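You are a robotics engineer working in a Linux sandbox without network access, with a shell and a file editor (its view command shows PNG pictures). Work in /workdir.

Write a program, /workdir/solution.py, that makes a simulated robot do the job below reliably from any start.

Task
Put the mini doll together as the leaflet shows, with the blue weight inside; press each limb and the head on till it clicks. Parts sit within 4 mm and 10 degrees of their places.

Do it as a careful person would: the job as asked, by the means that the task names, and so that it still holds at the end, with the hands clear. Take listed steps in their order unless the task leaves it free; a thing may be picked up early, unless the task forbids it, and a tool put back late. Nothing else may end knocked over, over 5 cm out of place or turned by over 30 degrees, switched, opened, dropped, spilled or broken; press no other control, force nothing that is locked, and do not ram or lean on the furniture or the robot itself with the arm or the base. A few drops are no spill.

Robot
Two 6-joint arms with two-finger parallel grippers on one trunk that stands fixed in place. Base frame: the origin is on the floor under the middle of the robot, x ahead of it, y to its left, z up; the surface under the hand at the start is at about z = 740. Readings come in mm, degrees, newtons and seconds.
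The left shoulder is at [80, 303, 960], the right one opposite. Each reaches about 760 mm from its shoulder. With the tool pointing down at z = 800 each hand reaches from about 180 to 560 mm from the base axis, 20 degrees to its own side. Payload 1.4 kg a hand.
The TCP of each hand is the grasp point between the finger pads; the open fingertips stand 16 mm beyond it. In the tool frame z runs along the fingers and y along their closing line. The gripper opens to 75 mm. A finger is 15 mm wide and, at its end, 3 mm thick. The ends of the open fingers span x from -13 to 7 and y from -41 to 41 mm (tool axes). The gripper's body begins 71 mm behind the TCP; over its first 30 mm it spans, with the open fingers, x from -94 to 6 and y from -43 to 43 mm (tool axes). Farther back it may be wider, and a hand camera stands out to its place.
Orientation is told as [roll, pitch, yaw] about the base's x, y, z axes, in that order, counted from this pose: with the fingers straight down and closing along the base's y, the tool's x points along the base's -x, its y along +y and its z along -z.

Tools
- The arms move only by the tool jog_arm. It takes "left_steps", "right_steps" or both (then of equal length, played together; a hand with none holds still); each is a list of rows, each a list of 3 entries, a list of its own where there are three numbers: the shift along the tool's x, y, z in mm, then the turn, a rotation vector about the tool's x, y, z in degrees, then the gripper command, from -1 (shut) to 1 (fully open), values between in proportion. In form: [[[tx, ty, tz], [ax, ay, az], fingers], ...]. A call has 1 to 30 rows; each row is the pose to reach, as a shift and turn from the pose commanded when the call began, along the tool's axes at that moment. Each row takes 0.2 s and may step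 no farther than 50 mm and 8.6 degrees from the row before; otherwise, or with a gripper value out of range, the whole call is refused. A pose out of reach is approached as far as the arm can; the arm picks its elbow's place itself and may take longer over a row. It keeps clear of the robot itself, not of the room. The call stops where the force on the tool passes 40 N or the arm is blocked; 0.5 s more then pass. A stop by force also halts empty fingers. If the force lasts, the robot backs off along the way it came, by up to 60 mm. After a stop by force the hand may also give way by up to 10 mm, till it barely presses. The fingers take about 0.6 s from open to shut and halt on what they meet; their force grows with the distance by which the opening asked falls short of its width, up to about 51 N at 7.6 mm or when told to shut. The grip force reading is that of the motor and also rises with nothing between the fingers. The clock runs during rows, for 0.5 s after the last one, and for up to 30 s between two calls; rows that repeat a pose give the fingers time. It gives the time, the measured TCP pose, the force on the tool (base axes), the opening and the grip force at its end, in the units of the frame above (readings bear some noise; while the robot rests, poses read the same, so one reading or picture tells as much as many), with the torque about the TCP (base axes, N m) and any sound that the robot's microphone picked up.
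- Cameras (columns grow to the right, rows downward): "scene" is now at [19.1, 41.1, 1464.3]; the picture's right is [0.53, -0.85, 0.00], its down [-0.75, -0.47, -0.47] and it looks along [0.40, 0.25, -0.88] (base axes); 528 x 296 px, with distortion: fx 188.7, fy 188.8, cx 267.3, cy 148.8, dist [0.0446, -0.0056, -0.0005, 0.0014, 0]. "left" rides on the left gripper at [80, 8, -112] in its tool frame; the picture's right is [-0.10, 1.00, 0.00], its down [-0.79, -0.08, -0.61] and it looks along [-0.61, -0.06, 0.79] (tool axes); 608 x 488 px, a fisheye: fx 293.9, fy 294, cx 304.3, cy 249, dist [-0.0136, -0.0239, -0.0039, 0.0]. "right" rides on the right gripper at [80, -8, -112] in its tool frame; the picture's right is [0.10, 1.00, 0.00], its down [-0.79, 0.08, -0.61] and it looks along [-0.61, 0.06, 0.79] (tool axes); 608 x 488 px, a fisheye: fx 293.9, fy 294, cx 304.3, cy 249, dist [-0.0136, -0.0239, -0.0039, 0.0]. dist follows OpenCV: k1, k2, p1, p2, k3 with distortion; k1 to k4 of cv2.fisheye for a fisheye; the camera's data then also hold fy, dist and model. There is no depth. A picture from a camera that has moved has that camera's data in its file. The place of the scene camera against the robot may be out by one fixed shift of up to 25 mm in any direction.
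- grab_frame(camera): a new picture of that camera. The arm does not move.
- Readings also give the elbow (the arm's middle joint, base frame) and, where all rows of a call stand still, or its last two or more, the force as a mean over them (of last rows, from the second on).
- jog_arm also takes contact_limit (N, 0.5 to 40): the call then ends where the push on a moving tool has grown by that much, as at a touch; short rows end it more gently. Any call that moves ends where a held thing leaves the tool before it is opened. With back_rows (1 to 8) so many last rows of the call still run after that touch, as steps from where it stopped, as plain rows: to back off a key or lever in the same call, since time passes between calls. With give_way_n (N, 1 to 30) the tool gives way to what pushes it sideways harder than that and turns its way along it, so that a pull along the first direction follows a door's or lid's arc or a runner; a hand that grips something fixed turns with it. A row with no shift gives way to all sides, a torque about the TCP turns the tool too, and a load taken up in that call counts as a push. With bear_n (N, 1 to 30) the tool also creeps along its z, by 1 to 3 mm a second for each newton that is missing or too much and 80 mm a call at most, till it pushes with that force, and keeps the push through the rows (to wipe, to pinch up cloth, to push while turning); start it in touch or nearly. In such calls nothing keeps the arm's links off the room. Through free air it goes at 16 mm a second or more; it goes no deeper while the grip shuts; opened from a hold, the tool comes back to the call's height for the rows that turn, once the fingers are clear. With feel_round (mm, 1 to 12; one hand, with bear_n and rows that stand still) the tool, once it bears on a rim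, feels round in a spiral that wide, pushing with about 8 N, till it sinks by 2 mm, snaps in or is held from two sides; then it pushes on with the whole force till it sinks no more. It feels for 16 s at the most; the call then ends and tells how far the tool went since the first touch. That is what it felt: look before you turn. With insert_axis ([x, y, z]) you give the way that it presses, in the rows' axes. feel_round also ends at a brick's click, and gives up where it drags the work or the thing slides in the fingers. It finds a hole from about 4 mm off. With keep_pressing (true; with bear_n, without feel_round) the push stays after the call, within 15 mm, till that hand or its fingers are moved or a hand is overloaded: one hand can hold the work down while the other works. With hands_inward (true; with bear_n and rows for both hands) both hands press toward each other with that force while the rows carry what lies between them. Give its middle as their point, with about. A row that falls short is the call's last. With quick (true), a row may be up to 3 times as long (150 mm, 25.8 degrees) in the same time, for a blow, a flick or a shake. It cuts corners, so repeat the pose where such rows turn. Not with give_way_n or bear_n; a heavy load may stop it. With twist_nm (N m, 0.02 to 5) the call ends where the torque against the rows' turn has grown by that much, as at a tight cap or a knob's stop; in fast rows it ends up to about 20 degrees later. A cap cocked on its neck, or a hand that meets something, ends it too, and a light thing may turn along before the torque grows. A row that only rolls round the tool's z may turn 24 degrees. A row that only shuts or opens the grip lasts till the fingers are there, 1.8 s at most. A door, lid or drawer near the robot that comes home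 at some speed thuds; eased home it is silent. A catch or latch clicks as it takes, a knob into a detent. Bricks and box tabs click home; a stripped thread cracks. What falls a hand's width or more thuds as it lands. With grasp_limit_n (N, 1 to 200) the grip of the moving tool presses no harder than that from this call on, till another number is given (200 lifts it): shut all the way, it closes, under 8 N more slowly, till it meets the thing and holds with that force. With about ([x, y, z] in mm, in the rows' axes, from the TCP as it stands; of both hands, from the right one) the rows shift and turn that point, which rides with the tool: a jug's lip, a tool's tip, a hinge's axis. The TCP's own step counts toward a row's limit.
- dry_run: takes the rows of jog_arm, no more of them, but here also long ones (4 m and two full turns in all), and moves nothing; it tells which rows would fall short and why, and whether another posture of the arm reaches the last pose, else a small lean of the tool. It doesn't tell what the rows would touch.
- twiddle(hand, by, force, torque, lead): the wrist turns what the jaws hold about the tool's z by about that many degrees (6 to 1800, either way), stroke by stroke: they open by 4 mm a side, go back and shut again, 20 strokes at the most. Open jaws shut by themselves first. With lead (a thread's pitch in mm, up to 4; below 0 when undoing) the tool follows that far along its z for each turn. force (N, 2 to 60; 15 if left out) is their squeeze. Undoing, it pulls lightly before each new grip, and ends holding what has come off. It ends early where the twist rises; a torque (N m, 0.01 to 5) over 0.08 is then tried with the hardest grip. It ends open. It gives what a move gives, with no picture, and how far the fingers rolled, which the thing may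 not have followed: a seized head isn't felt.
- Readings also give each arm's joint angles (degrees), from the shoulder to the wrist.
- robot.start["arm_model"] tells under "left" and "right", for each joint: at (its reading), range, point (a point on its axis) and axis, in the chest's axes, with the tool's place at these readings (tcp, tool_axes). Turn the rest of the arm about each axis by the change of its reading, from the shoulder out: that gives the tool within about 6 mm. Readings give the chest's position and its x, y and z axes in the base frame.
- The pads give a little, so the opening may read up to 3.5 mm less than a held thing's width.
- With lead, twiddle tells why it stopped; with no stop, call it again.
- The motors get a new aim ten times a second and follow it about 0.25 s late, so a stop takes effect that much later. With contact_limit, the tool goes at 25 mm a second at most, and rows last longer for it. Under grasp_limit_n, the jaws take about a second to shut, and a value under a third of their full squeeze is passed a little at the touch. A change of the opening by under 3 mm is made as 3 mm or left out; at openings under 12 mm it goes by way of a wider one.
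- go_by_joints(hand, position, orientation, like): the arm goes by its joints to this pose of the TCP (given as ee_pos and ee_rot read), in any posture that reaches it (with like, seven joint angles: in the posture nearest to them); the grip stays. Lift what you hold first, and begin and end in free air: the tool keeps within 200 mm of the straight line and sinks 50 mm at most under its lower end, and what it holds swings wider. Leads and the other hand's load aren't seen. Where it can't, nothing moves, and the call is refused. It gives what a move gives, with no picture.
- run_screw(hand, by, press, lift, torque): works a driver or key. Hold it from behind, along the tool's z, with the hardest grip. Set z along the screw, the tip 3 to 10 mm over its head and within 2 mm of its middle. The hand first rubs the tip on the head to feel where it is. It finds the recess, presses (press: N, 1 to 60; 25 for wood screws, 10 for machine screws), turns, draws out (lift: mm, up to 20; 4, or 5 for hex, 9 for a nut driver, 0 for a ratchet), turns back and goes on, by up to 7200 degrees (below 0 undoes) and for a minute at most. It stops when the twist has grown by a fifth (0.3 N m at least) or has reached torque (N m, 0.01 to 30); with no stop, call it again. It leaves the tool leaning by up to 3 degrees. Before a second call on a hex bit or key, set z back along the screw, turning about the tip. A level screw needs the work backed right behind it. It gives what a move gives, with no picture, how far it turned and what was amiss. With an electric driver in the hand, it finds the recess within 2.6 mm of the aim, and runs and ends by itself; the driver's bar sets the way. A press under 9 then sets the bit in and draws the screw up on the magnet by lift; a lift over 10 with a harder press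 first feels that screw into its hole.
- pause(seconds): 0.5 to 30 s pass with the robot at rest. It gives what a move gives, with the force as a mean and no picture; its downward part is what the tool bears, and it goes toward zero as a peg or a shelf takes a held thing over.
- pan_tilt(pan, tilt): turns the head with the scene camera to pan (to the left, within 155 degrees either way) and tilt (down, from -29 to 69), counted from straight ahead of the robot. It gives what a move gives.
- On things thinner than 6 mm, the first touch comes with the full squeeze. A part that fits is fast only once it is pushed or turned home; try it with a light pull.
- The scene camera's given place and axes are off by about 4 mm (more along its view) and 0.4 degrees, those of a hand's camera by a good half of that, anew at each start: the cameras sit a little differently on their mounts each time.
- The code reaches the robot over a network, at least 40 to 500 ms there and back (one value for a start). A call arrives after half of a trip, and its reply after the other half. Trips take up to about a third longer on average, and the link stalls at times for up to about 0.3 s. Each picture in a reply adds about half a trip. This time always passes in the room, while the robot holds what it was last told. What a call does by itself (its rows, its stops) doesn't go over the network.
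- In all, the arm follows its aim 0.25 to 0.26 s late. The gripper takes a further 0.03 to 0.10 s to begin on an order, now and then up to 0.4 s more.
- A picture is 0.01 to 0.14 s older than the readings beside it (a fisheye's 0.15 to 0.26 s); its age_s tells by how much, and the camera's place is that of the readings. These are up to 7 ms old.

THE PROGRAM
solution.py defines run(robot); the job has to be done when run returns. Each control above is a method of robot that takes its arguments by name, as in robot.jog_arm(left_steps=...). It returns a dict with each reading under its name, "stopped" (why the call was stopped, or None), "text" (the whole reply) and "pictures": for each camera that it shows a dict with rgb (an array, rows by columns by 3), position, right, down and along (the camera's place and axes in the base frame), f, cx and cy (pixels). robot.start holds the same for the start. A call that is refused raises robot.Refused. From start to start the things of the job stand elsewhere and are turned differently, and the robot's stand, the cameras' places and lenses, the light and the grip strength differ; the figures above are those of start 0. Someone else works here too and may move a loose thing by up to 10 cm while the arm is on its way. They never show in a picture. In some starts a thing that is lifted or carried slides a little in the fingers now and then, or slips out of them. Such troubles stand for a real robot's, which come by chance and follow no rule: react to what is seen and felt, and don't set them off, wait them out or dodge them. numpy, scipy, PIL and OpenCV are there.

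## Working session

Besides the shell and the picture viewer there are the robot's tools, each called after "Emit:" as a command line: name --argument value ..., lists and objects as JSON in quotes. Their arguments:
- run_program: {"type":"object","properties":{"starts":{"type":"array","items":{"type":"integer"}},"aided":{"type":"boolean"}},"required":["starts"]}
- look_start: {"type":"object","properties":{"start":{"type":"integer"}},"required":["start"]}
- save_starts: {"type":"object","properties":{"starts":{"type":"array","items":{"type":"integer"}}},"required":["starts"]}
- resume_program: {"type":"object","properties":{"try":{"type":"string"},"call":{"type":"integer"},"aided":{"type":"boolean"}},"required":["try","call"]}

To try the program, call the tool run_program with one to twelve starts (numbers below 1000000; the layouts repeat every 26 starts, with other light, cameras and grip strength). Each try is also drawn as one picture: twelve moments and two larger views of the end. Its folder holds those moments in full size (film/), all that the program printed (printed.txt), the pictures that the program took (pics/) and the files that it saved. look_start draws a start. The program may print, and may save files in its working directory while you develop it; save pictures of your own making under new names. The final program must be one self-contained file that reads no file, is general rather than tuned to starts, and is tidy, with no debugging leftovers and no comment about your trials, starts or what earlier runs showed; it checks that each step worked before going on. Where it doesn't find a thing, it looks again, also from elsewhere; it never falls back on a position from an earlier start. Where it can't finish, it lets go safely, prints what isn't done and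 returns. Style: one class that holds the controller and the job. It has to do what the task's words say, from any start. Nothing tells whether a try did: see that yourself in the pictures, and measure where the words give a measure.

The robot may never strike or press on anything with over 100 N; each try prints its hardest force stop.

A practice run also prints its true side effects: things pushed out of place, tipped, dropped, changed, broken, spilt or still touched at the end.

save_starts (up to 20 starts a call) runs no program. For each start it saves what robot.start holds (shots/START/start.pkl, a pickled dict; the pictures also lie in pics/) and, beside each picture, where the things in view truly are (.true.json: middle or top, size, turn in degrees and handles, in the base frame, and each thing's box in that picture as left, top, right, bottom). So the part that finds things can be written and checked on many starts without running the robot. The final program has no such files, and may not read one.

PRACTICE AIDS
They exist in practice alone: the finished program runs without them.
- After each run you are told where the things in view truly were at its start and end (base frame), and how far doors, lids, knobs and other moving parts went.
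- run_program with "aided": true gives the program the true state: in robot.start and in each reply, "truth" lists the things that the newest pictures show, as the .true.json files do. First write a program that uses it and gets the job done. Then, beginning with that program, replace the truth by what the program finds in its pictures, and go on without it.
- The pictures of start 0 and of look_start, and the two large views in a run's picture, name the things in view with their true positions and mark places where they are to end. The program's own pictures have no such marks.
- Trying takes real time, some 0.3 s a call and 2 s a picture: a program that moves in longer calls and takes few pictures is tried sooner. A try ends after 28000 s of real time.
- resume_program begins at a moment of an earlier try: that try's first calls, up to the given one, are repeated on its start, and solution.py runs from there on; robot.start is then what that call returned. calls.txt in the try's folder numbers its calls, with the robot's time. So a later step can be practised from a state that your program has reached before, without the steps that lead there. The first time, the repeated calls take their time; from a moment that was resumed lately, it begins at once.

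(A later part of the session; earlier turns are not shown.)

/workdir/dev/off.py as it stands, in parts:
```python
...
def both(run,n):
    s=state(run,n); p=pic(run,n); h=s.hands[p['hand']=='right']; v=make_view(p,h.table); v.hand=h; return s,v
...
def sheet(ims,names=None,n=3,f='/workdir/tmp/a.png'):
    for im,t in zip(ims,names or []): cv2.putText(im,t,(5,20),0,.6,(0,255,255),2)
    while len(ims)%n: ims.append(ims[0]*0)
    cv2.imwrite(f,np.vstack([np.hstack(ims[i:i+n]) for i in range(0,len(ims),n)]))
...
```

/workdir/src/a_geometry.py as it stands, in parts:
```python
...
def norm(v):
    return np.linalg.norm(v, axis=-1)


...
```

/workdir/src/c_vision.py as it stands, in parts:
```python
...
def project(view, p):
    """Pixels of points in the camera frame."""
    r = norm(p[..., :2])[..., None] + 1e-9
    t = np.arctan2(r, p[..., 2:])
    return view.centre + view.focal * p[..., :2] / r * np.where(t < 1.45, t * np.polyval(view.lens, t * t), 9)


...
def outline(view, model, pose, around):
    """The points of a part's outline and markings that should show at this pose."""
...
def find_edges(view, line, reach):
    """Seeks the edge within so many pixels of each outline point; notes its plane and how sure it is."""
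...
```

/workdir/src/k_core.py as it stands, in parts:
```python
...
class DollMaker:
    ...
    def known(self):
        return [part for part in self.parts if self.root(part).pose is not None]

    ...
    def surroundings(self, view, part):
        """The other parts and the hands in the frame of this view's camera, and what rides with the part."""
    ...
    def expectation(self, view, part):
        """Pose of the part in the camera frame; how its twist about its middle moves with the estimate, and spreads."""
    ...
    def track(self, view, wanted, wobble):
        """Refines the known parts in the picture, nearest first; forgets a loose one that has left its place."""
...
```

```bash
cd /workdir; cat src/n_skills.py src/o_run.py src/x_dev.py
```

```text
    # --------------------------------------------------------------- handling

    def find_in_place(self, hand, part):
        """Looks at a part that is about to be touched, which must not have gone far."""
        before = self.where(part)
        if not self.look(hand, part) and not self.look(hand, part, any_way=True):
            if part.pose is not None:
                self.forget(part)
            raise Setback("the %s is not where it was" % part.kind)
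        change = twist_of(inverse(before) @ self.where(part))
        if norm(change[:3]) > 40 or norm(change[3:]) > 25:
            raise Setback("the %s has moved" % part.kind)

    def grip(self, hand, part, grasp):
        """Comes down on a part, looking on the way, and shuts the fingers on it."""
        hand.asked = HOLDS[part.kind][0]
        self.travel(hand, raised(self.where(part) @ grasp, HOVER))
        for heights, step in (((HOVER, 40), 12), ((40, 14), 8), ((14, 0), 4)):
            self.find_in_place(hand, part)
            goal = self.where(part) @ grasp
            room, parts = self.gaps(self.body(hand, goal, hand.asked), self.family(part))
            if min(room + 3, parts.min(), joint_margin(self.joints_for(hand, goal))) < 0:
                raise Setback("no room to take the %s" % part.kind)
            self.check(hand, self.slide(hand, *raised(goal, np.array(heights)), step=step))
        self.look(hand, part)
        self.settle(hand, self.where(part) @ grasp, 1.0, tries=6)
        self.check(hand, self.set_grip(hand, 0))
        if hand.opening < 3:
            raise Setback("the fingers missed the %s" % part.kind)
        self.put_in_fingers(hand, part)

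    def inspect(self, hand, part):
        """Finds how a part sits in the fingers, in which it may have slid."""
        for mm, degrees in ((1, 2), (4, 10), (10, 25)):
            self.loosen(part, mm, degrees)
            if self.look(hand, part):
                return
            self.check(hand, True)
        raise Setback("the %s doesn't show in the hand" % part.kind)

    def pick(self, hand, part, grasp):
        self.park(self.other(hand))
        if part.parent is hand:
            return
        self.grip(hand, part, grasp)
        self.hand_over(part, hand)
        self.inspect(hand, part)
        self.check(hand, self.slide(hand, raised(self.where(hand), 30), step=8))

    def release(self, hand, part):
        """Opens the fingers round a part, which settles as they do, and looks at it."""
        self.set_grip(hand, HOLDS[part.kind][0])
        self.slacken(hand, 1)
        self.loosen(self.root(part), 1, 2)
        self.look(hand, part)

    def withdraw(self, hand, back=0):
        """Backs off by so much and rises clear."""
        clear, hand.way_out = self.where(hand) @ shift(0, 0, -back), None
        self.slide(hand, clear, raised(clear, HOVER - back), step=8)

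    def put_down(self, hand, part, station):
        """Sets the held part down till it bears on the table."""
        def goal(height):
            return raised(station @ inverse(part.pose), height)

        self.travel(hand, goal(HOVER))
        for height, step in ((30, 12), (7, 6)):
            self.inspect(hand, part)
            q = self.joints_for(hand, goal(np.array([7])))
            if self.clearance(hand, q)[0] < -2 or joint_margin(q)[0] < 0:
                raise Setback("no room to set the %s down" % part.kind)
            self.check(hand, self.slide(hand, goal(height), step=step))
        self.settle(hand, goal(6), 1.0, tries=6)
        self.check(hand, self.slide(hand, goal(-6), step=3, learn=False))
        self.play([(hand, np.array([hand.q + hand.bias] * 3))])
        self.hand_over(part, None)
        self.loosen(part, 1.5, 4)
        self.put_on_table(part)
        self.release(hand, part)
        self.withdraw(hand)
        self.find_in_place(hand, part)

    # ------------------------------------------------------------- assembling

    def aimed(self, plan, gap, aside=0):
        """Tool pose at which the held part is so far out of its seat."""
        return self.where(self.torso) @ shift(plan.job.out * gap + aside) @ plan.seat @ inverse(plan.part.pose)

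    def offset(self, plan):
        """How far the part is out of its seat and how far aside, in the torso's frame, and by how much it is turned."""
        pose = inverse(self.where(self.torso)) @ self.where(plan.part)
        away, turned = pose[:3, 3] - plan.seat[:3, 3], norm(twist_of(inverse(plan.seat) @ pose)[3:])
        return away @ plan.job.out, away - plan.job.out * (away @ plan.job.out), turned

    def watch(self, plan, touched=0.0):
        """The cameras look at the part and the doll, which may have given way where they were touched."""
        for doubt in (touched, touched + 1.5, touched + 4):
            self.loosen(plan.part, 0.1 + doubt, 0.3 + 2.5 * doubt)
            self.loosen(self.torso, 0.1 + doubt, 0.3 + 2 * doubt)
            seen = {}
            for hand in plan.watchers:
                self.slacken(hand, 0.15 + min(touched, 0.5))
                self.look(hand, self.torso, plan.part)
                seen[hand] = {part for part in self.parts if part.fit and part.fit.good}
            self.check(plan.hand, True)
            if (set.union(*seen.values()) if plan.holder else seen[plan.watchers[0]]) >= {self.torso, plan.part}:
                return
        raise Setback("lost sight of the %s or of the doll" % plan.part.kind)

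    def observe(self, plan):
        """The other hand lends its camera, from the side."""
        helper, job = self.other(plan.hand), plan.job
        lane = self.body(plan.hand, np.array([self.where(plan.hand), self.aimed(plan, job.entry)]), plan.hand.opening)
        points = apply(self.where(self.torso), plan.seat[:3, 3] + np.outer(job.entry + np.array([0, -20, 50]), job.out))
        sight = points[0] - (self.aimed(plan, job.entry) @ plan.hand.mount)[:3, 3]
        tool = self.viewpoint(helper, points, 160, 70 if job.out[2] else 55, lane.reshape(-1, 4), sight)[1]
        if tool is not None:
            self.travel(helper, tool)
            plan.watchers.insert(0, helper)

    def hold(self, plan):
        """The other hand takes the torso and holds it down."""
        helper, site, job = self.other(plan.hand), self.where(self.torso), plan.job
        cost, blocked = self.assess(helper, site @ job.holds, OPEN, self.family(self.torso), [plan.part])
        apart = ball_gaps(self.body(helper, site @ job.holds, OPEN),
                          self.body(plan.hand, self.aimed(plan, 0), plan.hand.opening)).min(1)
        cost += self.bother(blocked) * 10 + 2 * np.clip(1 - apart / 30, 0, 2) ** 2 + 25 * job.holds[:, 1, 1] ** 2
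        if cost.min() > 10:
            raise Setback("no room to hold the torso")
        self.grip(helper, self.torso, shift(job.out) @ job.holds[cost.argmin()])
        plan.holder, plan.watchers = helper, [helper, plan.hand]
        self.put_on_table(self.torso)
        self.watch(plan, 0.7)

    def engage(self, plan):
        """Strokes towards the seat, each aimed by how the last one missed, till the part has entered."""
        hand, entry, aim = plan.hand, plan.job.entry, np.zeros(3)
        magnet = plan.part is self.soother
        for attempt in range(12):
            self.check(hand, self.slide(hand, self.aimed(plan, entry + 12, aim), step=4))
            self.check(hand, self.slide(hand, self.aimed(plan, entry + 3, aim), step=1.5, learn=False))
            self.watch(plan)
            gap, aside, _ = self.offset(plan)
            if norm(aside) < (2 if magnet else 0.8) + 0.15 * attempt and not self.clicked:
                depth = 2 + 0.3 * attempt if magnet else 6
                self.check(hand, self.slide(hand, self.aimed(plan, entry - depth, aim), step=1.2, learn=False))
                if not self.clicked:
                    self.watch(plan, 0.5)
                    gap, aside, _ = self.offset(plan)
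            if self.clicked or (gap < entry - 2.5 and not magnet):
                return
            aim -= 0.6 * aside
        raise Setback("the %s won't enter" % plan.part.kind)

    def pulse(self, plan, force, lean):
        """One push on the part, with the holder pushing back. Leaning keeps the hands' bodies apart."""
        site = self.where(self.torso)
        push, point = -force * site[:3, :3] @ plan.job.out, apply(site, plan.seat[:3, 3])
        leads = [(plan.hand, self.strain(plan.hand, push, point))]
        if plan.holder:
            leads.append((plan.holder, self.strain(plan.holder, -0.7 * push, point)
                          + self.strain(plan.holder, -0.4 * force * UP, site[:3, 3])))
        shares, plans = np.r_[np.linspace(0, 1, 8), 1, 1, np.linspace(1, 0, 7)], []
        for hand, lead in leads:
            tools = forward(hand.name, backward(hand.name, hand.command) + lead * shares[:, None])
            plans.append((hand, backward(hand.name, tools @ turn(1, -lean * shares))))
        return self.play(plans)

    def press(self, plan):
        """Pushes harder and harder till the part clicks, and enters it anew where it has come askew."""
        force, lean = 8, 0
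        for _ in range(12):
            gap, aside, turned = self.offset(plan)
            if not self.clicked and (gap > plan.job.entry - 2 or norm(aside) > 2 or turned > 4):
                self.check(plan.hand, self.slide(plan.hand, self.aimed(plan, gap, aside), step=1.5, learn=False))
                self.engage(plan)
            done = self.clicked or self.pulse(plan, force, lean)
            if self.clicked:
                return
            force, lean = (min(force + 3, 28), lean) if done else (force, min(lean + 6, 18))
            self.watch(plan, 0.7)
        raise Setback("the %s doesn't click" % plan.part.kind)

    def seated(self, plan):
        """Whether the picture just taken, or one from elsewhere, shows the part at its place."""
        for slope in (None, 50, 25, 65, 40):
            if slope:
                self.loosen(self.torso, 1, 2)
                self.visit(apply(self.where(plan.part), plan.part.model.middle)[None], 170, slope, self.torso, plan.part)
            if self.torso.pose is None:
                return False
            if plan.part.fit and plan.part.fit.good:
                gap, aside, turned = self.offset(plan)
                if np.hypot(gap, norm(aside)) < 4 and turned < 10:
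                    return True
        return False

    def assemble(self, plan):
        """Takes the part, brings it to its seat, makes it fast and lets go."""
        hand, part, job = plan.hand, plan.part, plan.job
        plan.holder, plan.watchers, part.firm = None, [hand], True
        self.pick(hand, part, plan.grasp)
        self.travel(hand, raised(self.aimed(plan, job.entry + RUN_UP), 50 - 35 * job.out[2]))
        self.inspect(hand, part)
        self.find_in_place(hand, self.torso)
        self.check(hand, self.slide(hand, raised(self.aimed(plan, job.entry + RUN_UP), 12 - 12 * job.out[2]), step=8))
        self.observe(plan)
        self.watch(plan, 2)
        hand.way_out, self.clicked = self.where(self.torso)[:3, :3] @ job.out * (job.entry + 20), False
        self.engage(plan)
        if part is self.weight:
            self.slide(hand, self.aimed(plan, RELEASE), step=4, learn=False)
        elif not self.clicked:
            if job.holds is not None:
                self.hold(plan)
            self.press(plan)
        self.assume(part, self.torso, plan.seat, 1, 3)
        self.release(hand, part)
        seen = part.fit.good
        self.withdraw(hand, 25 if part is self.soother else 0)
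        self.look(hand, self.torso, part)
        if plan.holder:
            self.park(hand)
            self.release(plan.holder, self.torso)
            self.withdraw(plan.holder)
        if not (seen or self.seated(plan)):
            self.forget(part)
            raise Setback("the %s is not at its place" % part.kind)
        self.jobs.remove(job)
        self.done.append(plan)
        for other in self.parts:
            other.moves = 0

    # ---------------------------------------------------------- the whole job

    def recover(self):
        """After a setback: draws a part back from its seat, lets go of whatever is not carried, and rises."""
        self.note(self.robot.pause(seconds=1))
        for hand in sorted(self.hands, key=lambda h: not self.held(h)):
            if self.held(hand) and hand.opening < 3:
                self.forget(self.held(hand))
            if hand.asked == 0 and not self.held(hand):
                self.play([(hand, np.linspace(backward(hand.name, hand.command), hand.q, 5))])
                self.set_grip(hand, hand.wide)
            if hand.way_out is not None:
                self.slide(hand, shift(hand.way_out) @ self.where(hand), step=4)
            if self.where(hand)[2, 3] < TABLE + 2 * HOVER:
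                self.withdraw(hand)
            hand.way_out = None
        if self.torso.pose is not None and not self.torso.parent:
            self.loosen(self.torso, 2, 4)

    def step(self):
        """Does the next thing that is to be done; tells whether more may follow."""
        if not self.shots:
            self.survey()
        if self.missing() and not self.search(*self.missing()):
            print("Not found:", ", ".join(part.kind for part in self.missing()))
            return False
        if self.jobs:
            plan = self.prepare()
            if plan:
                self.assemble(plan)
                self.setbacks = 0
            return True
        plan = self.done[-1]
        plan.part.fit = None
        if not self.seated(plan):
            self.jobs.append(self.done.pop().job)
            self.forget(plan.part)
        return bool(self.jobs)

    def finish(self):
        """Sets down what is still held and takes both hands clear."""
        for _ in range(3):
            try:
                if self.carried():
                    self.restage(self.carried())
                for hand in sorted(self.hands, key=lambda h: -self.where(h)[2, 3]):
                    self.park(hand)
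                return
            except (Setback, self.robot.Refused):
                self.recover()

    def run(self):
        for _ in range(60):
            try:
                if self.setbacks > 10 or not self.step():
                    break
            except (Setback, self.robot.Refused) as setback:
                print("Setback:", setback)
                self.setbacks += 1
                self.recover()
        self.finish()
        print("Not fitted: " + ", ".join(job.kind for job in self.jobs) if self.jobs else "The doll is put together.")


def run(robot):
    DollMaker(robot).run()


import pickle, time, os, sys, types
sys.modules['rec'] = types.ModuleType('rec'); sys.modules['rec'].Record = Record; Record.__module__ = 'rec'
np.set_printoptions(precision=2, suppress=True, linewidth=190)


def true_pose(t):
    c = np.array(t['centre'], float); n = t['name'].split()[-1]
    if n in ('torso', 'head'):
        return n, shift(c[0], c[1], TABLE) @ turn(2, t['yaw'] - 90) @ shift(-2.2 * (n == 'head'), 0, 0)
    if n == 'leg':
        return n, shift(c[0], c[1], TABLE) @ turn(2, t['yaw'] + 173.3) @ shift(-40, 0, 0) @ REST[n]
    if n == 'arm':
        n, s = ('left arm', 1) if t['tilt'] == 94 else ('right arm', -1)
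        return n, shift(c[0], c[1], TABLE) @ turn(2, t['yaw'] + 90 * s) @ shift(-22.5, 20 * s, 0) @ REST[n]
    return n, shift(c[0], c[1], TABLE)


class Counting:
    def __init__(s, robot):
        s.r = robot; s.start = robot.start; s.Refused = robot.Refused; s.n = 0; s.last = robot.start; s.truth = robot.start.get('truth')
    def __getattr__(s, k):
        def f(**kw):
            s.n += 1; s.last = getattr(s.r, k)(**kw)
            if s.last.get('truth'): s.truth = s.last['truth']
            if s.last.get('stopped'): print('#%d STOPPED' % s.n, s.last['stopped'])
            extra = [l for l in s.last['text'].split('\n') if not l.startswith(('left', 'right', 'clock', 'chest', 'head pan', 'stops so far', 'stopped in'))]
            extra += [l for l in s.last['text'].split('\n') if 'reach' in l]
            if extra and k != 'grab_frame': print('#%d' % s.n, k, extra)
            return s.last
        return f


class Trial(DollMaker):
    quiet = True
    def __init__(s, robot):
        os.makedirs('dbg', exist_ok=True)
        if 'BLOB' in globals():
            s.robot = Counting(robot); s.models = build_models(); s.load(BLOB)
        else: super().__init__(Counting(robot))
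    def say(s, *a): print('#%d' % s.robot.n, *a)
    def state(s, full):
        return pickle.dumps({k: v for k, v in s.__dict__.items() if k not in ('robot', 'models', 'view', 'shots', 'plan') and (full or k != 'room')}, 4)
    def dump(s, name):
        for p in s.parts: p.model = None
        views = [h.__dict__.pop('view', None) for h in s.hands]
        open('dbg/%s.pkl' % name, 'wb').write(pickle.dumps((s.robot.n, s.state(not name.isdigit()))))
        for p in s.parts: p.model = s.models[p.kind]
        for h, v in zip(s.hands, views): h.view = v
    def load(s, blob):
        s.robot.n, st = pickle.loads(blob); s.__dict__.update(pickle.loads(st)); s.shots = [None]; s.clicked = False
        for j in s.jobs:
            for k in list_jobs():
                if k.kind == j.kind and norm(k.seats[0, :3, 3] - j.seats[0, :3, 3]) < 12: j.__dict__.update(k.__dict__)
        for h in s.hands: h.view = Record(focal=np.array([294., 294]), centre=np.array([304., 246]), lens=[0, -.0039, -.0239, -.0136, 1], green=np.zeros((488, 608)))
        for p in s.parts: p.model = s.models[p.kind]
    def snapshot(s, hand):
        v = super().snapshot(hand); s.dump('%04d' % s.robot.n)
        pickle.dump(dict(s.robot.last['pictures'][hand.name], rgb=cv2.imencode('.png', v.rgb)[1], hand=hand.name), open('dbg/%04d.pic' % s.robot.n, 'wb'))
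        return v
    def draw(s, view):
        k = 2; im = cv2.resize((255 * (view.rgb / 255.) ** .7).astype(np.uint8), None, fx=k, fy=k, interpolation=cv2.INTER_CUBIC)
        for p in s.known():
            l = outline(view, p.model, s.expectation(view, p).pose, s.surroundings(view, p))
            if len(l.point) < 3: continue
            find_edges(view, l, 3)
            for uv, q, o in zip(project(view, l.point), l.sure, l.offset):
                cv2.circle(im, tuple(np.round(uv * k + .5).astype(int).tolist()), 1, (80, 80, 255) if q < .3 else (0, 255, 0) if abs(o) < 1 else (255, 0, 0), -1)
        cv2.imwrite('dbg/%04d_%s.jpg' % (s.robot.n, view.hand.name), im[..., ::-1])
    def look(s, hand, *wanted, **kw):
        r = super().look(hand, *wanted, **kw); s.draw(hand.view)
        s.say('look', hand.name, r, ' '.join('%s%s:%.2f/%d/%d' % ('' if p.fit.good else '!', p.kind.replace(' ', '')[:5], p.fit.match, p.fit.shown, p.fit.oddness) for p in s.known() if p.fit and p.fit.shown > 15))
        return r
    def settle(s, hand, goal, within=0.6, point=(0, 0, 0), *a, **kw):
        n = s.robot.n; r = super().settle(hand, goal, within, point, *a, **kw)
        if not s.quiet or not r: s.say('settle', hand.name, r, s.robot.n - n, twist_about(apply(s.where(hand), point), goal @ inverse(s.where(hand))), 'bias', hand.bias, 'band', hand.band)
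        return r
    def follow(s, hand, path, learn=True, extra=0.):
        q0, c0 = hand.q.copy(), backward(hand.name, hand.command); r = super().follow(hand, path, learn, extra)
        with open('dbg/follow.txt', 'a') as f: print(s.robot.n, hand.index, int(learn), len(path), *np.r_[q0, c0, path[-1], backward(hand.name, hand.command), hand.q].round(3), file=f)
        return r
    def from_truth(s, things):
        for t in things:
            k, P = true_pose(t)
            for p in s.parts:
                if p.kind == k and (p.pose is None or norm(p.pose[:3, 3] - P[:3, 3]) < 20):
                    if p.pose is None: s.assume(p, None, P, 2, 3); s.put_on_table(p)
                    break
    def refresh_map(s):
        if s.shots[0] is not None: super().refresh_map()
    def pick(s, hand, part, grasp):
        s.say('PICK', hand.name, part.kind, 'at', twist_of(s.where(part)), 'tilt %.0f' % tilt_of(s.where(part) @ grasp)); super().pick(hand, part, grasp)
        s.say('picked', hand.opening, twist_of(grasp @ part.pose))
    def put_down(s, hand, part, station):
        s.say('PUT', twist_of(station)); super().put_down(hand, part, station); s.say('put', twist_of(inverse(station) @ s.where(part)))
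    def watch(s, plan, touched=0.):
        a = twist_of(inverse(s.where(s.torso) @ plan.seat) @ s.where(plan.part)); super().watch(plan, touched)
        s.say('read', a[:3], 'seen', twist_of(inverse(s.where(s.torso) @ plan.seat) @ s.where(plan.part)), 'F', plan.hand.force)
    def prepare(s):
        s.dump('P%04d' % s.robot.n); return super().prepare()
    def hold(s, plan):
        s.plan = plan; s.dump('hold%04d' % s.robot.n); s.say('HOLD'); super().hold(plan)
    def pulse(s, plan, *a):
        r = super().pulse(plan, *a); s.say('pulse', plan.job.kind, a, r, 'SNAP' * s.clicked); return r
    def press(s, plan):
        s.plan = plan; s.dump('press%04d' % s.robot.n); super().press(plan)
    def assemble(s, plan):
        s.say('JOB', plan.job.kind); super().assemble(plan); s.say('done', plan.job.kind, twist_of(inverse(plan.seat) @ plan.part.pose))
    def recover(s):
        import traceback; s.say('RECOVER', [(f.name, f.lineno) for f in traceback.extract_tb(sys.exc_info()[2])][2:]); super().recover()
    def forget(s, part):
        s.say('FORGET', part.kind); super().forget(part)
    def accept(s, view, part, fit, anew):
        super().accept(view, part, fit, anew)
        if anew: s.say('FOUND', part.kind, twist_of(s.where(part)).round(), 'merit %.2f' % fit.merit)


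def run(robot):
    Trial(robot).run()
```

```bash
cd /workdir; cat dev/q.sh dev/p.sh dev/show.py dev/raw.py dev/off.py dev/refine.py | cut -c1-220; dev/p.sh 036_start0 | sed -n '/JOB soother/,$p' | head -120 | cut -c1-200
```

```text
#!/bin/sh
# q.sh RUN: the main events of every start of a run
for d in /workdir/runs/$1*; do echo "== $d"; sed '/^Traceback/,$d' $d/printed.txt | grep -v -e ' look ' -e ' read ' -e ' settle ' -e 'heard: snap' -e ' picked ' -e ' put ' -e ' PUT ' -e ' HOLD' -e ' JOB '| sed 's/  */ /g
#!/bin/sh
# p.sh RUN [all]: the printed log without traceback, and without successful looks unless asked
f=$(ls -d /workdir/runs/$1* | head -1)/printed.txt
if [ -z "$2" ]; then sed '/^Traceback/,$d' $f | grep -v 'look [a-z]* True' | cut -c1-190; else sed '/^Traceback/,$d' $f | sed -n "/^#$2 /,/^#$3 /p" | cut -c1-170; fi
import sys,glob,cv2,numpy as np
run=sorted(glob.glob('/workdir/runs/%s*'%sys.argv[1]))[0];ims=[];z=None
for a in sys.argv[2:]:
    if a.startswith('z'): z=[int(x) for x in a[1:].split(',')];continue
    f=sorted(glob.glob(run+'/**/%04d_*.jpg'%int(a),recursive=True))
    if not f: print('no',a);continue
    im=cv2.imread(f[0])
    im=im[z[1]*2-z[2]*2:z[1]*2+z[2]*2,z[0]*2-z[2]*2:z[0]*2+z[2]*2] if z else im[:,120:1096]
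    im=cv2.resize(im,(600,600),interpolation=cv2.INTER_AREA);cv2.putText(im,f[0].split('/')[-1][:-4],(5,20),0,.7,(0,255,255),2);ims.append(im)
n=2 if len(ims) in(2,4) else min(3,len(ims))
while len(ims)%n: ims.append(ims[0]*0)
cv2.imwrite('/workdir/tmp/a.png',np.vstack([np.hstack(ims[i:i+n]) for i in range(0,len(ims),n)]))
# raw.py RUN n:cx,cy,r ...   zoomed raw crops
from off import *
ims=[]
run=sys.argv[1]
for a in sys.argv[2:]:
    if ':' not in a: run=a; continue
    n,z=a.split(':'); cx,cy,r=map(int,z.split(','))
    p=pic(run,int(n)); im=(255*(p['rgb']/255.)**.8).astype(np.uint8)[...,::-1]
    ims.append(cv2.resize(cv2.getRectSubPix(im,(2*r,2*r),(cx,cy)),(600,600),interpolation=cv2.INTER_CUBIC))
sheet(ims,[a for a in sys.argv[2:] if ':' in a],n=min(3,len(ims)))
"""offline access to logged states and pictures"""
import sys,glob,pickle,cv2,numpy as np,os
src=''.join(open(f).read() for f in sorted(glob.glob('/workdir/src/[a-w]_*.py')))+open('/workdir/src/x_dev.py').read()
exec(compile(src,'all','exec'),globals())
_M=None
def blank():
    global _M
    s=Trial.__new__(Trial); s.robot=Record(n=0)
    if _M is None: _M=build_models()
    s.models=_M; return s
def rundir(run): return glob.glob('/workdir/runs/%s*'%run)[0]
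def state(run,name):
    s=blank(); f=glob.glob(rundir(run)+'/**/%s.pkl'%(name if isinstance(name,str) else '%04d'%name),recursive=True)[0]
    s.load(open(f,'rb').read()); return s
def pic(run,n):
    p=pickle.load(open(glob.glob(rundir(run)+'/**/%04d.pic'%n,recursive=True)[0],'rb')); p['rgb']=cv2.imdecode(p['rgb'],1); return p
def both(run,n):
    s=state(run,n); p=pic(run,n); h=s.hands[p['hand']=='right']; v=make_view(p,h.table); v.hand=h; return s,v
def overlay(s,v,fits,k=3,reach=3):
    im=cv2.resize((255*(v.rgb/255.)**.7).astype(np.uint8),None,fx=k,fy=k,interpolation=cv2.INTER_CUBIC); pts=[]
    for p,pose in fits:
        l=outline(v,p.model,pose,s.surroundings(v,p))
        if len(l.point)<3: continue
        find_edges(v,l,reach); uvs=project(v,l.point); pts.append(uvs)
        for uv,q,o in zip(uvs,l.sure,l.offset):
            cv2.circle(im,tuple(np.round(uv*k+(k-1)/2).astype(int).tolist()),1,(80,80,255) if q<.3 else (0,255,0) if abs(o)<1 else (255,0,0),-1)
    if not pts: return cv2.resize(im,(600,600))[...,::-1].copy()
    pts=np.vstack(pts); c=(pts.min(0)+pts.max(0))/2; r=max((pts.max(0)-pts.min(0)).max()/2+12,30)
    return cv2.resize(cv2.getRectSubPix(im,(int(2*r*k),)*2,tuple((c*k).tolist())),(600,600),interpolation=cv2.INTER_AREA)[...,::-1].copy()
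def sheet(ims,names=None,n=3,f='/workdir/tmp/a.png'):
    for im,t in zip(ims,names or []): cv2.putText(im,t,(5,20),0,.6,(0,255,255),2)
    while len(ims)%n: ims.append(ims[0]*0)
    cv2.imwrite(f,np.vstack([np.hstack(ims[i:i+n]) for i in range(0,len(ims),n)]))
LAY=pickle.load(open('/workdir/tmp/layouts.pkl','rb'))
def truth(n): return [true_pose(t) for t in LAY[n%26] if 'shirt' not in t['name'] and 'leaf' not in t['name']]
def reading(name,q,opening=75.):
    tool=forward(name,q); r=tool@DOWN
    return {name+'_ee_pos':tool[:3,3],name+'_ee_rot':np.array([np.arctan2(r[2,1],r[2,2]),-np.arcsin(r[2,0]),np.arctan2(r[1,0],r[0,0])])/RAD,name+'_grip_width':opening,name+'_contact_force':[0,0,0]}
def survey_replies(n):
    d='/workdir/runs/%s_start%d'%('025' if n<12 else '026' if n<24 else '027',n); out=[]
    for f in sorted(glob.glob(d+'/dbg/*.pic')):
        st=pickle.loads(pickle.loads(open(f[:-4]+'.pkl','rb').read())[1]); p=pickle.load(open(f,'rb')); p['rgb']=cv2.imdecode(p['rgb'],1)
        r={'pictures':{p['hand']:p},'hand':p['hand'],'name':f[-8:-4],'mounts':[h.mount for h in st['hands']]}
        for h in st['hands']: r.update(reading(h.name,h.q,h.opening))
        out.append(r)
    return out
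def maker(first,cls=None):
    """a DollMaker that starts at these readings"""
    blank(); globals()['build_models']=lambda:_M
    start=dict(first,pictures={})
    for name,m in zip(SIDE,first['mounts']):
        c=shift(first[name+'_ee_pos'])@turn(2,first[name+'_ee_rot'][2])@turn(1,first[name+'_ee_rot'][1])@turn(0,first[name+'_ee_rot'][0])@DOWN@m
        start['pictures'][name]=dict(position=c[:3,3],along=c[:3,2],down=c[:3,1])
    return (cls or DollMaker)(Record(start=start))
"""refine.py KIND RUN... : Gauss-Newton on the decimal literals of a shape function, from logged pictures"""
from off import *
import re
from scipy.spatial import cKDTree
kind=sys.argv[1]; runs=[a for a in sys.argv[2:] if a[0]!='-']
text=open('/workdir/src/b_models.py').read()
name={'arm':'arm_shape'}.get(kind,kind+'_shape')
i=text.index('HIP = {' if kind=='torso' else 'def '+name); j=text.index('\n\n\n',text.index('def '+name)); body=text[i:j]
spans=[m.span() for m in re.finditer(r'-?\d+\.\d+',body)]; x0=np.array([float(body[a:b]) for a,b in spans])
def source(x,fmt='%.6f'):
    out=body
    for (a,b),v in list(zip(spans,x))[::-1]: out=out[:a]+fmt%v+out[b:]
    return out
def pieces(x,k):
    g=dict(globals()); exec(source(x),g); return g[name](SIDE[k.split()[0]]) if kind=='arm' else g[name]()
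def points(x,k):
    return np.concatenate([mesh_edges(g,np.zeros((len(g)-1,g.shape[1])))[0] for g,c in pieces(x,k)])
far=float(os.environ.get('FAR',260)); S=[]; last={}
for run in runs:
    for f in sorted(glob.glob(rundir(run)+'/dbg/*.pic')):
        n=int(f[-8:-4]); s=state(run,n); h=s.hands[pic(run,n)['hand']=='right']; v=None
        for p in s.known():
            if p.kind.split()[-1]!=kind: continue
            e=s.expectation(Record(hand=h),p)
            if norm(e.middle)>far or e.wobble>6 or e.middle[2]<.5*norm(e.middle): continue
            key=(run,h.name,p.index)
            if key in last and norm(twist_of(inverse(last[key])@e.pose))<9: continue
            if v is None: s,v=both(run,n); p=s.parts[p.index]; h=v.hand
            sp=e.spread+np.diag([1.]*3+[1.]*3)**2; around=s.surroundings(v,p)
            fit=fit_part(v,p.model,e.pose,sp,around)
            if fit.match>.45 and fit.shown>80: S.append(Record(v=v,kind=p.kind,pose=fit.pose,expected=e.pose,spread=sp,around=around,name='%s/%d'%(run,n),d=norm(e.middle))); last[key]=e.pose
print(len(S),'samples',np.percentile([a.d for a in S],[0,25,50,75,100]))
x=x0.copy(); prior=np.r_[np.full(len(x),1/float(os.environ.get('SD',.4))**2),float(os.environ.get('BIAS',1e6))]; bias=0
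for it in range(int(os.environ.get('IT',4))+1):
    H=np.diag(prior); g=prior*np.r_[x-x0,0]; tot=[]; ms=[]
    for k in {a.kind for a in S}:
        M=build_model(pieces(x,k),[(0,0,0,1)]); D=np.stack([(points(x+.02*d,k)-M.point)/.02 for d in np.eye(len(x))],2); tree=cKDTree(M.point)
        for a in S:
            if a.kind!=k: continue
            fit=fit_part(a.v,M,a.expected,a.spread,a.around,a.pose,(3,2,2)); a.pose=fit.pose; a.M=M; a.match=fit.match; ms.append(fit.match)
            l=outline(a.v,M,a.pose,a.around); find_edges(a.v,l,2); idx=tree.query(l.local)[1]; mid=apply(a.pose,M.middle)
            sl=FOCAL/norm(l.point)[:,None]*l.plane; res=(sl*l.point).sum(1)
            Jp=np.c_[sl,np.cross(l.point-mid,sl)*RAD]; Js=np.c_[np.einsum('ij,ijk->ik',sl@a.pose[:3,:3],D[idx]),np.ones(len(res))]
            w=l.sure*l.length/(1+(res/.7)**2)/(.5**2*6); P=np.linalg.inv(a.spread)
            A=Jp.T@(Jp*w[:,None])+P; B=Jp.T@(Js*w[:,None]); r=Jp.T@(w*res)+P@twist_about(mid,a.pose@inverse(a.expected)); Ai=np.linalg.inv(A)
            H+=Js.T@(Js*w[:,None])-B.T@Ai@B; g+=Js.T@(w*res)-B.T@Ai@r; tot.append(res[l.sure>.5])
    dx=-np.linalg.solve(H,g); print(it,'median res %.3f'%np.median(np.abs(np.concatenate(tot))),'match %.3f'%np.mean(ms),'step %.2f'%np.abs(dx).max(),'bias %.2f'%dx[-1],flush=True)
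    best=x.copy(); x=x+dx[:-1]
new=source(best,'%.2f'); print(new)
if '-w' in sys.argv:
    text=open('/workdir/src/b_models.py').read(); open('/workdir/src/b_models.py','w').write(text.replace(body,new))
S.sort(key=lambda a:a.match); ims=[]
for a in S[:3]+S[3::max(1,(len(S)-3)//3)][:3]:
    ims.append(overlay(Record(surroundings=lambda v,p:a.around),a.v,[(Record(model=a.M),a.pose)],k=4))
sheet(ims,['%s %.2f'%(a.name,a.match) for a in S[:3]+S[3::max(1,(len(S)-3)//3)][:3]])
#487 JOB soother
#487 PICK left soother at [275.47 146.72 740.88   0.     0.07  -1.01] tilt -24
#502 picked 10.9 [-0.23 -0.12 -0.14 -0.61  0.53 -0.4 ]
#510 read [ -6.49 -10.86  23.38] seen [ -7.12 -10.98  23.93   0.53   2.44   0.15] F [-1.2 -0.2  1.1]
#513 look right False torso:0.98/89/0 head:0.96/279/0 leg:0.95/140/0 right:0.80/33/0 !sooth:0.46/53/0
#515 look right False torso:0.99/88/0 head:0.97/279/0 leg:0.94/140/0 right:0.79/33/0 !sooth:0.42/53/0
#517 look right False torso:0.99/88/0 head:0.96/279/0 leg:0.96/142/0 right:0.79/33/0 !sooth:0.48/49/1
Setback: lost sight of the soother or of the doll
#518 RECOVER [('assemble', 2137), ('assemble', 1939), ('engage', 1871), ('watch', 2126), ('watch', 1837)]
#521 JOB soother
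#521 PICK left soother at [ 418.86 -120.6   928.46  -88.05  -59.66   94.97] tilt 63
#523 picked 10.9 [-0. -0.  0.  0.  0.  0.]
#530 read [ -6.64 -10.97  24.34] seen [ -6.65 -11.45  24.89   0.65  -1.98   2.24] F [-0.6 -0.5  1.2]
#533 look right False torso:0.88/141/0 head:0.98/256/0 leg:0.97/150/0 right:0.95/38/0 !sooth:0.62/40/0
#535 look right False torso:0.85/146/0 head:0.98/257/0 leg:0.96/141/0 right:0.90/43/0 !sooth:0.52/46/0
#538 look left False torso:0.87/238/0 head:0.91/137/0 leg:0.92/343/0 leg:0.91/250/0 lefta:0.92/201/0 right:0.81/193/0 !sooth:0.62/35/0
#538 read [1.25 0.06 3.12] seen [ 1.35  0.4   2.36 -1.14 -3.98 -0.91] F [-2.   2.2  0.6]
#541 read [-1.02  0.63 -0.42] seen [ 0.67  1.49  3.16  1.99 -2.82 -6.61] F [ 0.7 -3.2 -0.5]
#545 look left False torso:0.85/230/2 head:0.90/144/0 leg:0.82/319/1 leg:0.88/242/1 lefta:0.92/206/0 right:0.69/201/0 !sooth:0.68/31/0
#545 read [ 0.39 -0.29  4.45] seen [-1.75 -1.17  3.1   0.58 -2.3  -1.58] F [-2.   3.3  1.1]
#547 look right False torso:0.85/154/0 head:0.98/257/1 leg:0.95/155/0 right:0.97/34/0 !sooth:0.39/52/0
#548 look left False torso:0.83/244/0 head:0.93/144/0 leg:0.78/372/0 leg:0.91/263/0 lefta:0.93/203/0 right:0.84/205/0 !sooth:0.79/30/0
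#550 look left False torso:0.85/242/0 head:0.93/145/0 leg:0.77/365/0 leg:0.90/262/0 lefta:0.92/205/0 right:0.85/202/0 !sooth:0.67/34/0
#550 read [-2.47 -1.15 -0.26] seen [-0.33 -0.05  3.43  0.33 -3.55 -0.52] F [-0.1 -2.9 -1. ]
#554 read [0.69 0.96 4.92] seen [ 0.07  0.56  4.54  1.98 -1.23 -3.25] F [-2.3  2.2  0.9]
#556 look right False torso:0.82/151/0 head:0.94/264/2 leg:0.95/128/0 right:0.97/49/0 !sooth:0.44/46/1
#559 read [-1.46  2.08 -0.1 ] seen [ 0.32  3.77  5.73 -3.17  3.32  0.14] F [-1.7 -0.5  1.7]
#563 read [-0.18 -1.2   6.36] seen [-1.07 -0.9   5.19 -0.3   0.52  1.98] F [-2.1  1.3  1.1]
#566 read [-0.24 -0.51 -0.14] seen [ 1.22  1.38  4.89 -1.37  0.68 -0.81] F [-2.6  2.3  0.4]
#570 read [1.46 0.06 4.53] seen [ 1.11  0.73  4.4  -0.87 -0.68  0.95] F [-2.3  2.5  0.7]
#573 read [ 0.25 -3.1  -1.61] seen [ 1.04  0.81  4.94 -1.55  0.87 -0.73] F [-1.3 -0.2 -2. ]
#577 read [-1.45 -4.2   4.57] seen [-0.95 -4.68  3.63  1.69 -3.84  0.21] F [-2.7  1.8  1. ]
#581 read [-2.05 -1.19  4.68] seen [-3.5  -1.16  4.18  0.89 -0.48 -0.29] F [-2.1  2.7  0.2]
#585 read [0.02 0.14 5.61] seen [-0.9  -0.89  4.    0.99 -0.94 -0.77] F [-2.5  1.5  1.3]
#587 look right False torso:0.88/159/3 head:0.89/258/4 leg:0.97/183/0 right:0.99/31/0 !sooth:0.16/37/0
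#590 read [-1.25 -1.69 -2.97] seen [ 0.31  0.94  2.93 -3.21  4.16  0.05] F [-1.4  0.2  1. ]
#594 read [2.56 0.35 5.08] seen [ 1.1   0.84  3.76  0.65 -2.78 -0.82] F [-2.   2.3  0.8]
#596 look right False torso:0.87/164/2 head:0.92/255/4 leg:0.96/186/0 right:1.00/31/0 !sooth:0.40/45/1
#599 read [-0.22 -2.   -3.14] seen [ 0.64  1.16  2.29 -2.03  0.89 -1.87] F [-1.   0.   1.4]
#603 read [ 0.83 -1.42  2.99] seen [ 0.85  0.05  4.16 -2.5  -0.8  -0.28] F [-1.8  1.9  0.6]
#605 look right False torso:0.83/166/2 head:0.91/255/4 leg:0.97/196/0 right:0.99/27/0 !sooth:0.15/38/0
#608 read [ 0.17 -2.16 -3.9 ] seen [ 0.79  1.34  2.65 -4.47  1.15 -0.57] F [-3.9  1.1  1.1]
#612 read [ 4.11 -0.04  5.99] seen [ 1.51  1.39  4.32  0.76 -0.57 -1.15] F [-4.4  3.5 -0.8]
#615 read [0.38 1.34 0.94] seen [ 1.47  2.03  3.32 -1.22 -0.89  0.1 ] F [-5.4  3.   0.5]
#618 look right False torso:0.73/148/10 head:0.97/251/14 leg:0.85/113/0 leg:0.93/197/10 !lefta:0.90/24/0 right:0.69/38/0 !sooth:0.40/46/0
#621 read [-1.22 -2.74  6.43] seen [-2.74 -4.4   2.51  0.84  0.11  0.3 ] F [-5.9  4.4  0.4]
Setback: the soother won't enter
#621 RECOVER [('assemble', 2137), ('assemble', 1939), ('engage', 1882)]
#624 JOB soother
#624 PICK left soother at [ 446.68 -117.49  947.8   -82.35  -40.48   92.9 ] tilt 58
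#625 picked 10.9 [-0. -0.  0.  0.  0.  0.]
#631 look right False torso:0.99/96/2 head:0.95/264/0 leg:0.94/139/1 right:0.87/96/0 !sooth:0.52/79/1
#633 look right False torso:0.99/96/0 head:0.94/269/0 leg:0.96/140/0 right:0.86/95/0 !sooth:0.40/66/0
#635 look right False torso:0.99/96/0 head:0.96/266/0 leg:0.96/142/0 right:0.86/96/0 !sooth:0.50/42/1
Setback: lost sight of the soother or of the doll
#636 RECOVER [('assemble', 2137), ('assemble', 1937), ('watch', 2126), ('watch', 1837)]
#638 PICK left soother at [ 426.09 -105.14  945.27  -83.24  -56.96   75.59] tilt 66
#639 picked 10.9 [-0.  0.  0.  0.  0.  0.]
#639 PUT [335.41 -97.   740.     0.     0.   -58.33]
#652 put [ 4.9   2.26  0.73 -0.14  0.56  7.  ]
#652 JOB soother
#652 PICK right soother at [339.91 -99.98 740.73   0.16   0.58 -51.33] tilt -16
#669 picked 10.9 [ 2.13 -0.64  0.47 -0.16 -0.84 -0.57]
#677 read [-9.1   4.35 25.16] seen [-9.21  4.34 25.61  1.03 -4.83  0.43] F [-0.1  0.5  1.3]
#680 look left False torso:0.89/166/0 head:0.95/264/0 leg:0.94/203/1 !sooth:0.48/49/0
#683 read [ 1.56 -1.54  4.21] seen [ 0.95 -0.46  2.98 -2.57 -2.77 -1.11] F [-1.3 -0.1  0.7]
#684 jog_arm ['heard: snap']
#688 done soother [ 0.78 -0.36  0.58 -0.38 -0.06  0.01]
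The doll is put together.
```

View /workdir/tmp/a.png

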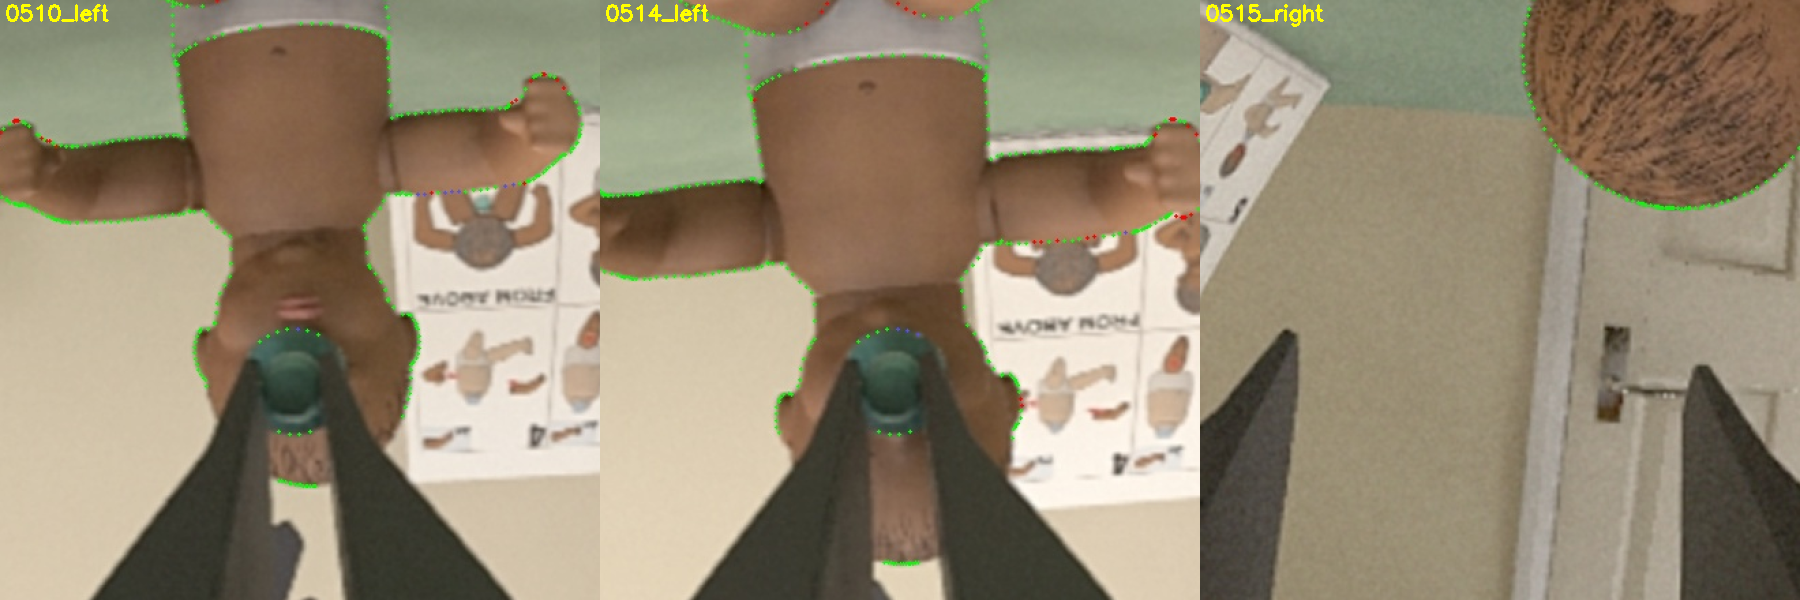

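```bash
cd /workdir; export OMP_NUM_THREADS=1 OPENBLAS_NUM_THREADS=1; cat > dev/ov.py <<'EOF'
# ov.py RUN KIND n... : overlay zoomed on a part
from off import *
run,kind=sys.argv[1:3]; ims=[];names=[]
R=float(os.environ.get('R',45))
for a in sys.argv[3:]:
    if '_' in a: run=a; continue
    n=int(a)
    s,v=both(run,n); p=[p for p in s.parts if p.kind.replace(' ','')==kind or str(p.index)==kind][0]
    if p.pose is None: print(n,'unknown'); continue
    for q in s.parts: q.fit=None
    s.track(v,[p],12)
    if p.pose is None: print(n,'forgotten'); continue
    e=s.expectation(v,p); c=project(v,e.middle); k=600/(2*R)
    M=np.array([[k,0,300-k*c[0]],[0,k,300-k*c[1]]])
    im=cv2.warpAffine((255*(v.rgb/255.)**.7).astype(np.uint8),M,(600,600),flags=cv2.INTER_CUBIC)
    for q in s.known():
        pose=q.fit.pose if q.fit else s.expectation(v,q).pose
        l=outline(v,q.model,pose,s.surroundings(v,q))
        if len(l.point)<3: continue
        find_edges(v,l,3)
        for uv,sure,o in zip(project(v,l.point),l.sure,l.offset):
            cv2.circle(im,tuple(np.round(M@[*uv,1]).astype(int).tolist()),2,(80,80,255) if sure<.3 else (0,255,0) if abs(o)<1 else (255,0,0),-1)
    ims.append(im[...,::-1].copy()); names.append('%d %s %.2f/%d d%d'%(n,v.hand.name,p.fit.match,p.fit.shown,norm(e.middle)))
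sheet(ims,names,n=min(3,len(ims)))
EOF
cd dev; R=35 python3 ov.py 036_start0 soother 509 513 533 540 565 587
```

```text
(no output)
```

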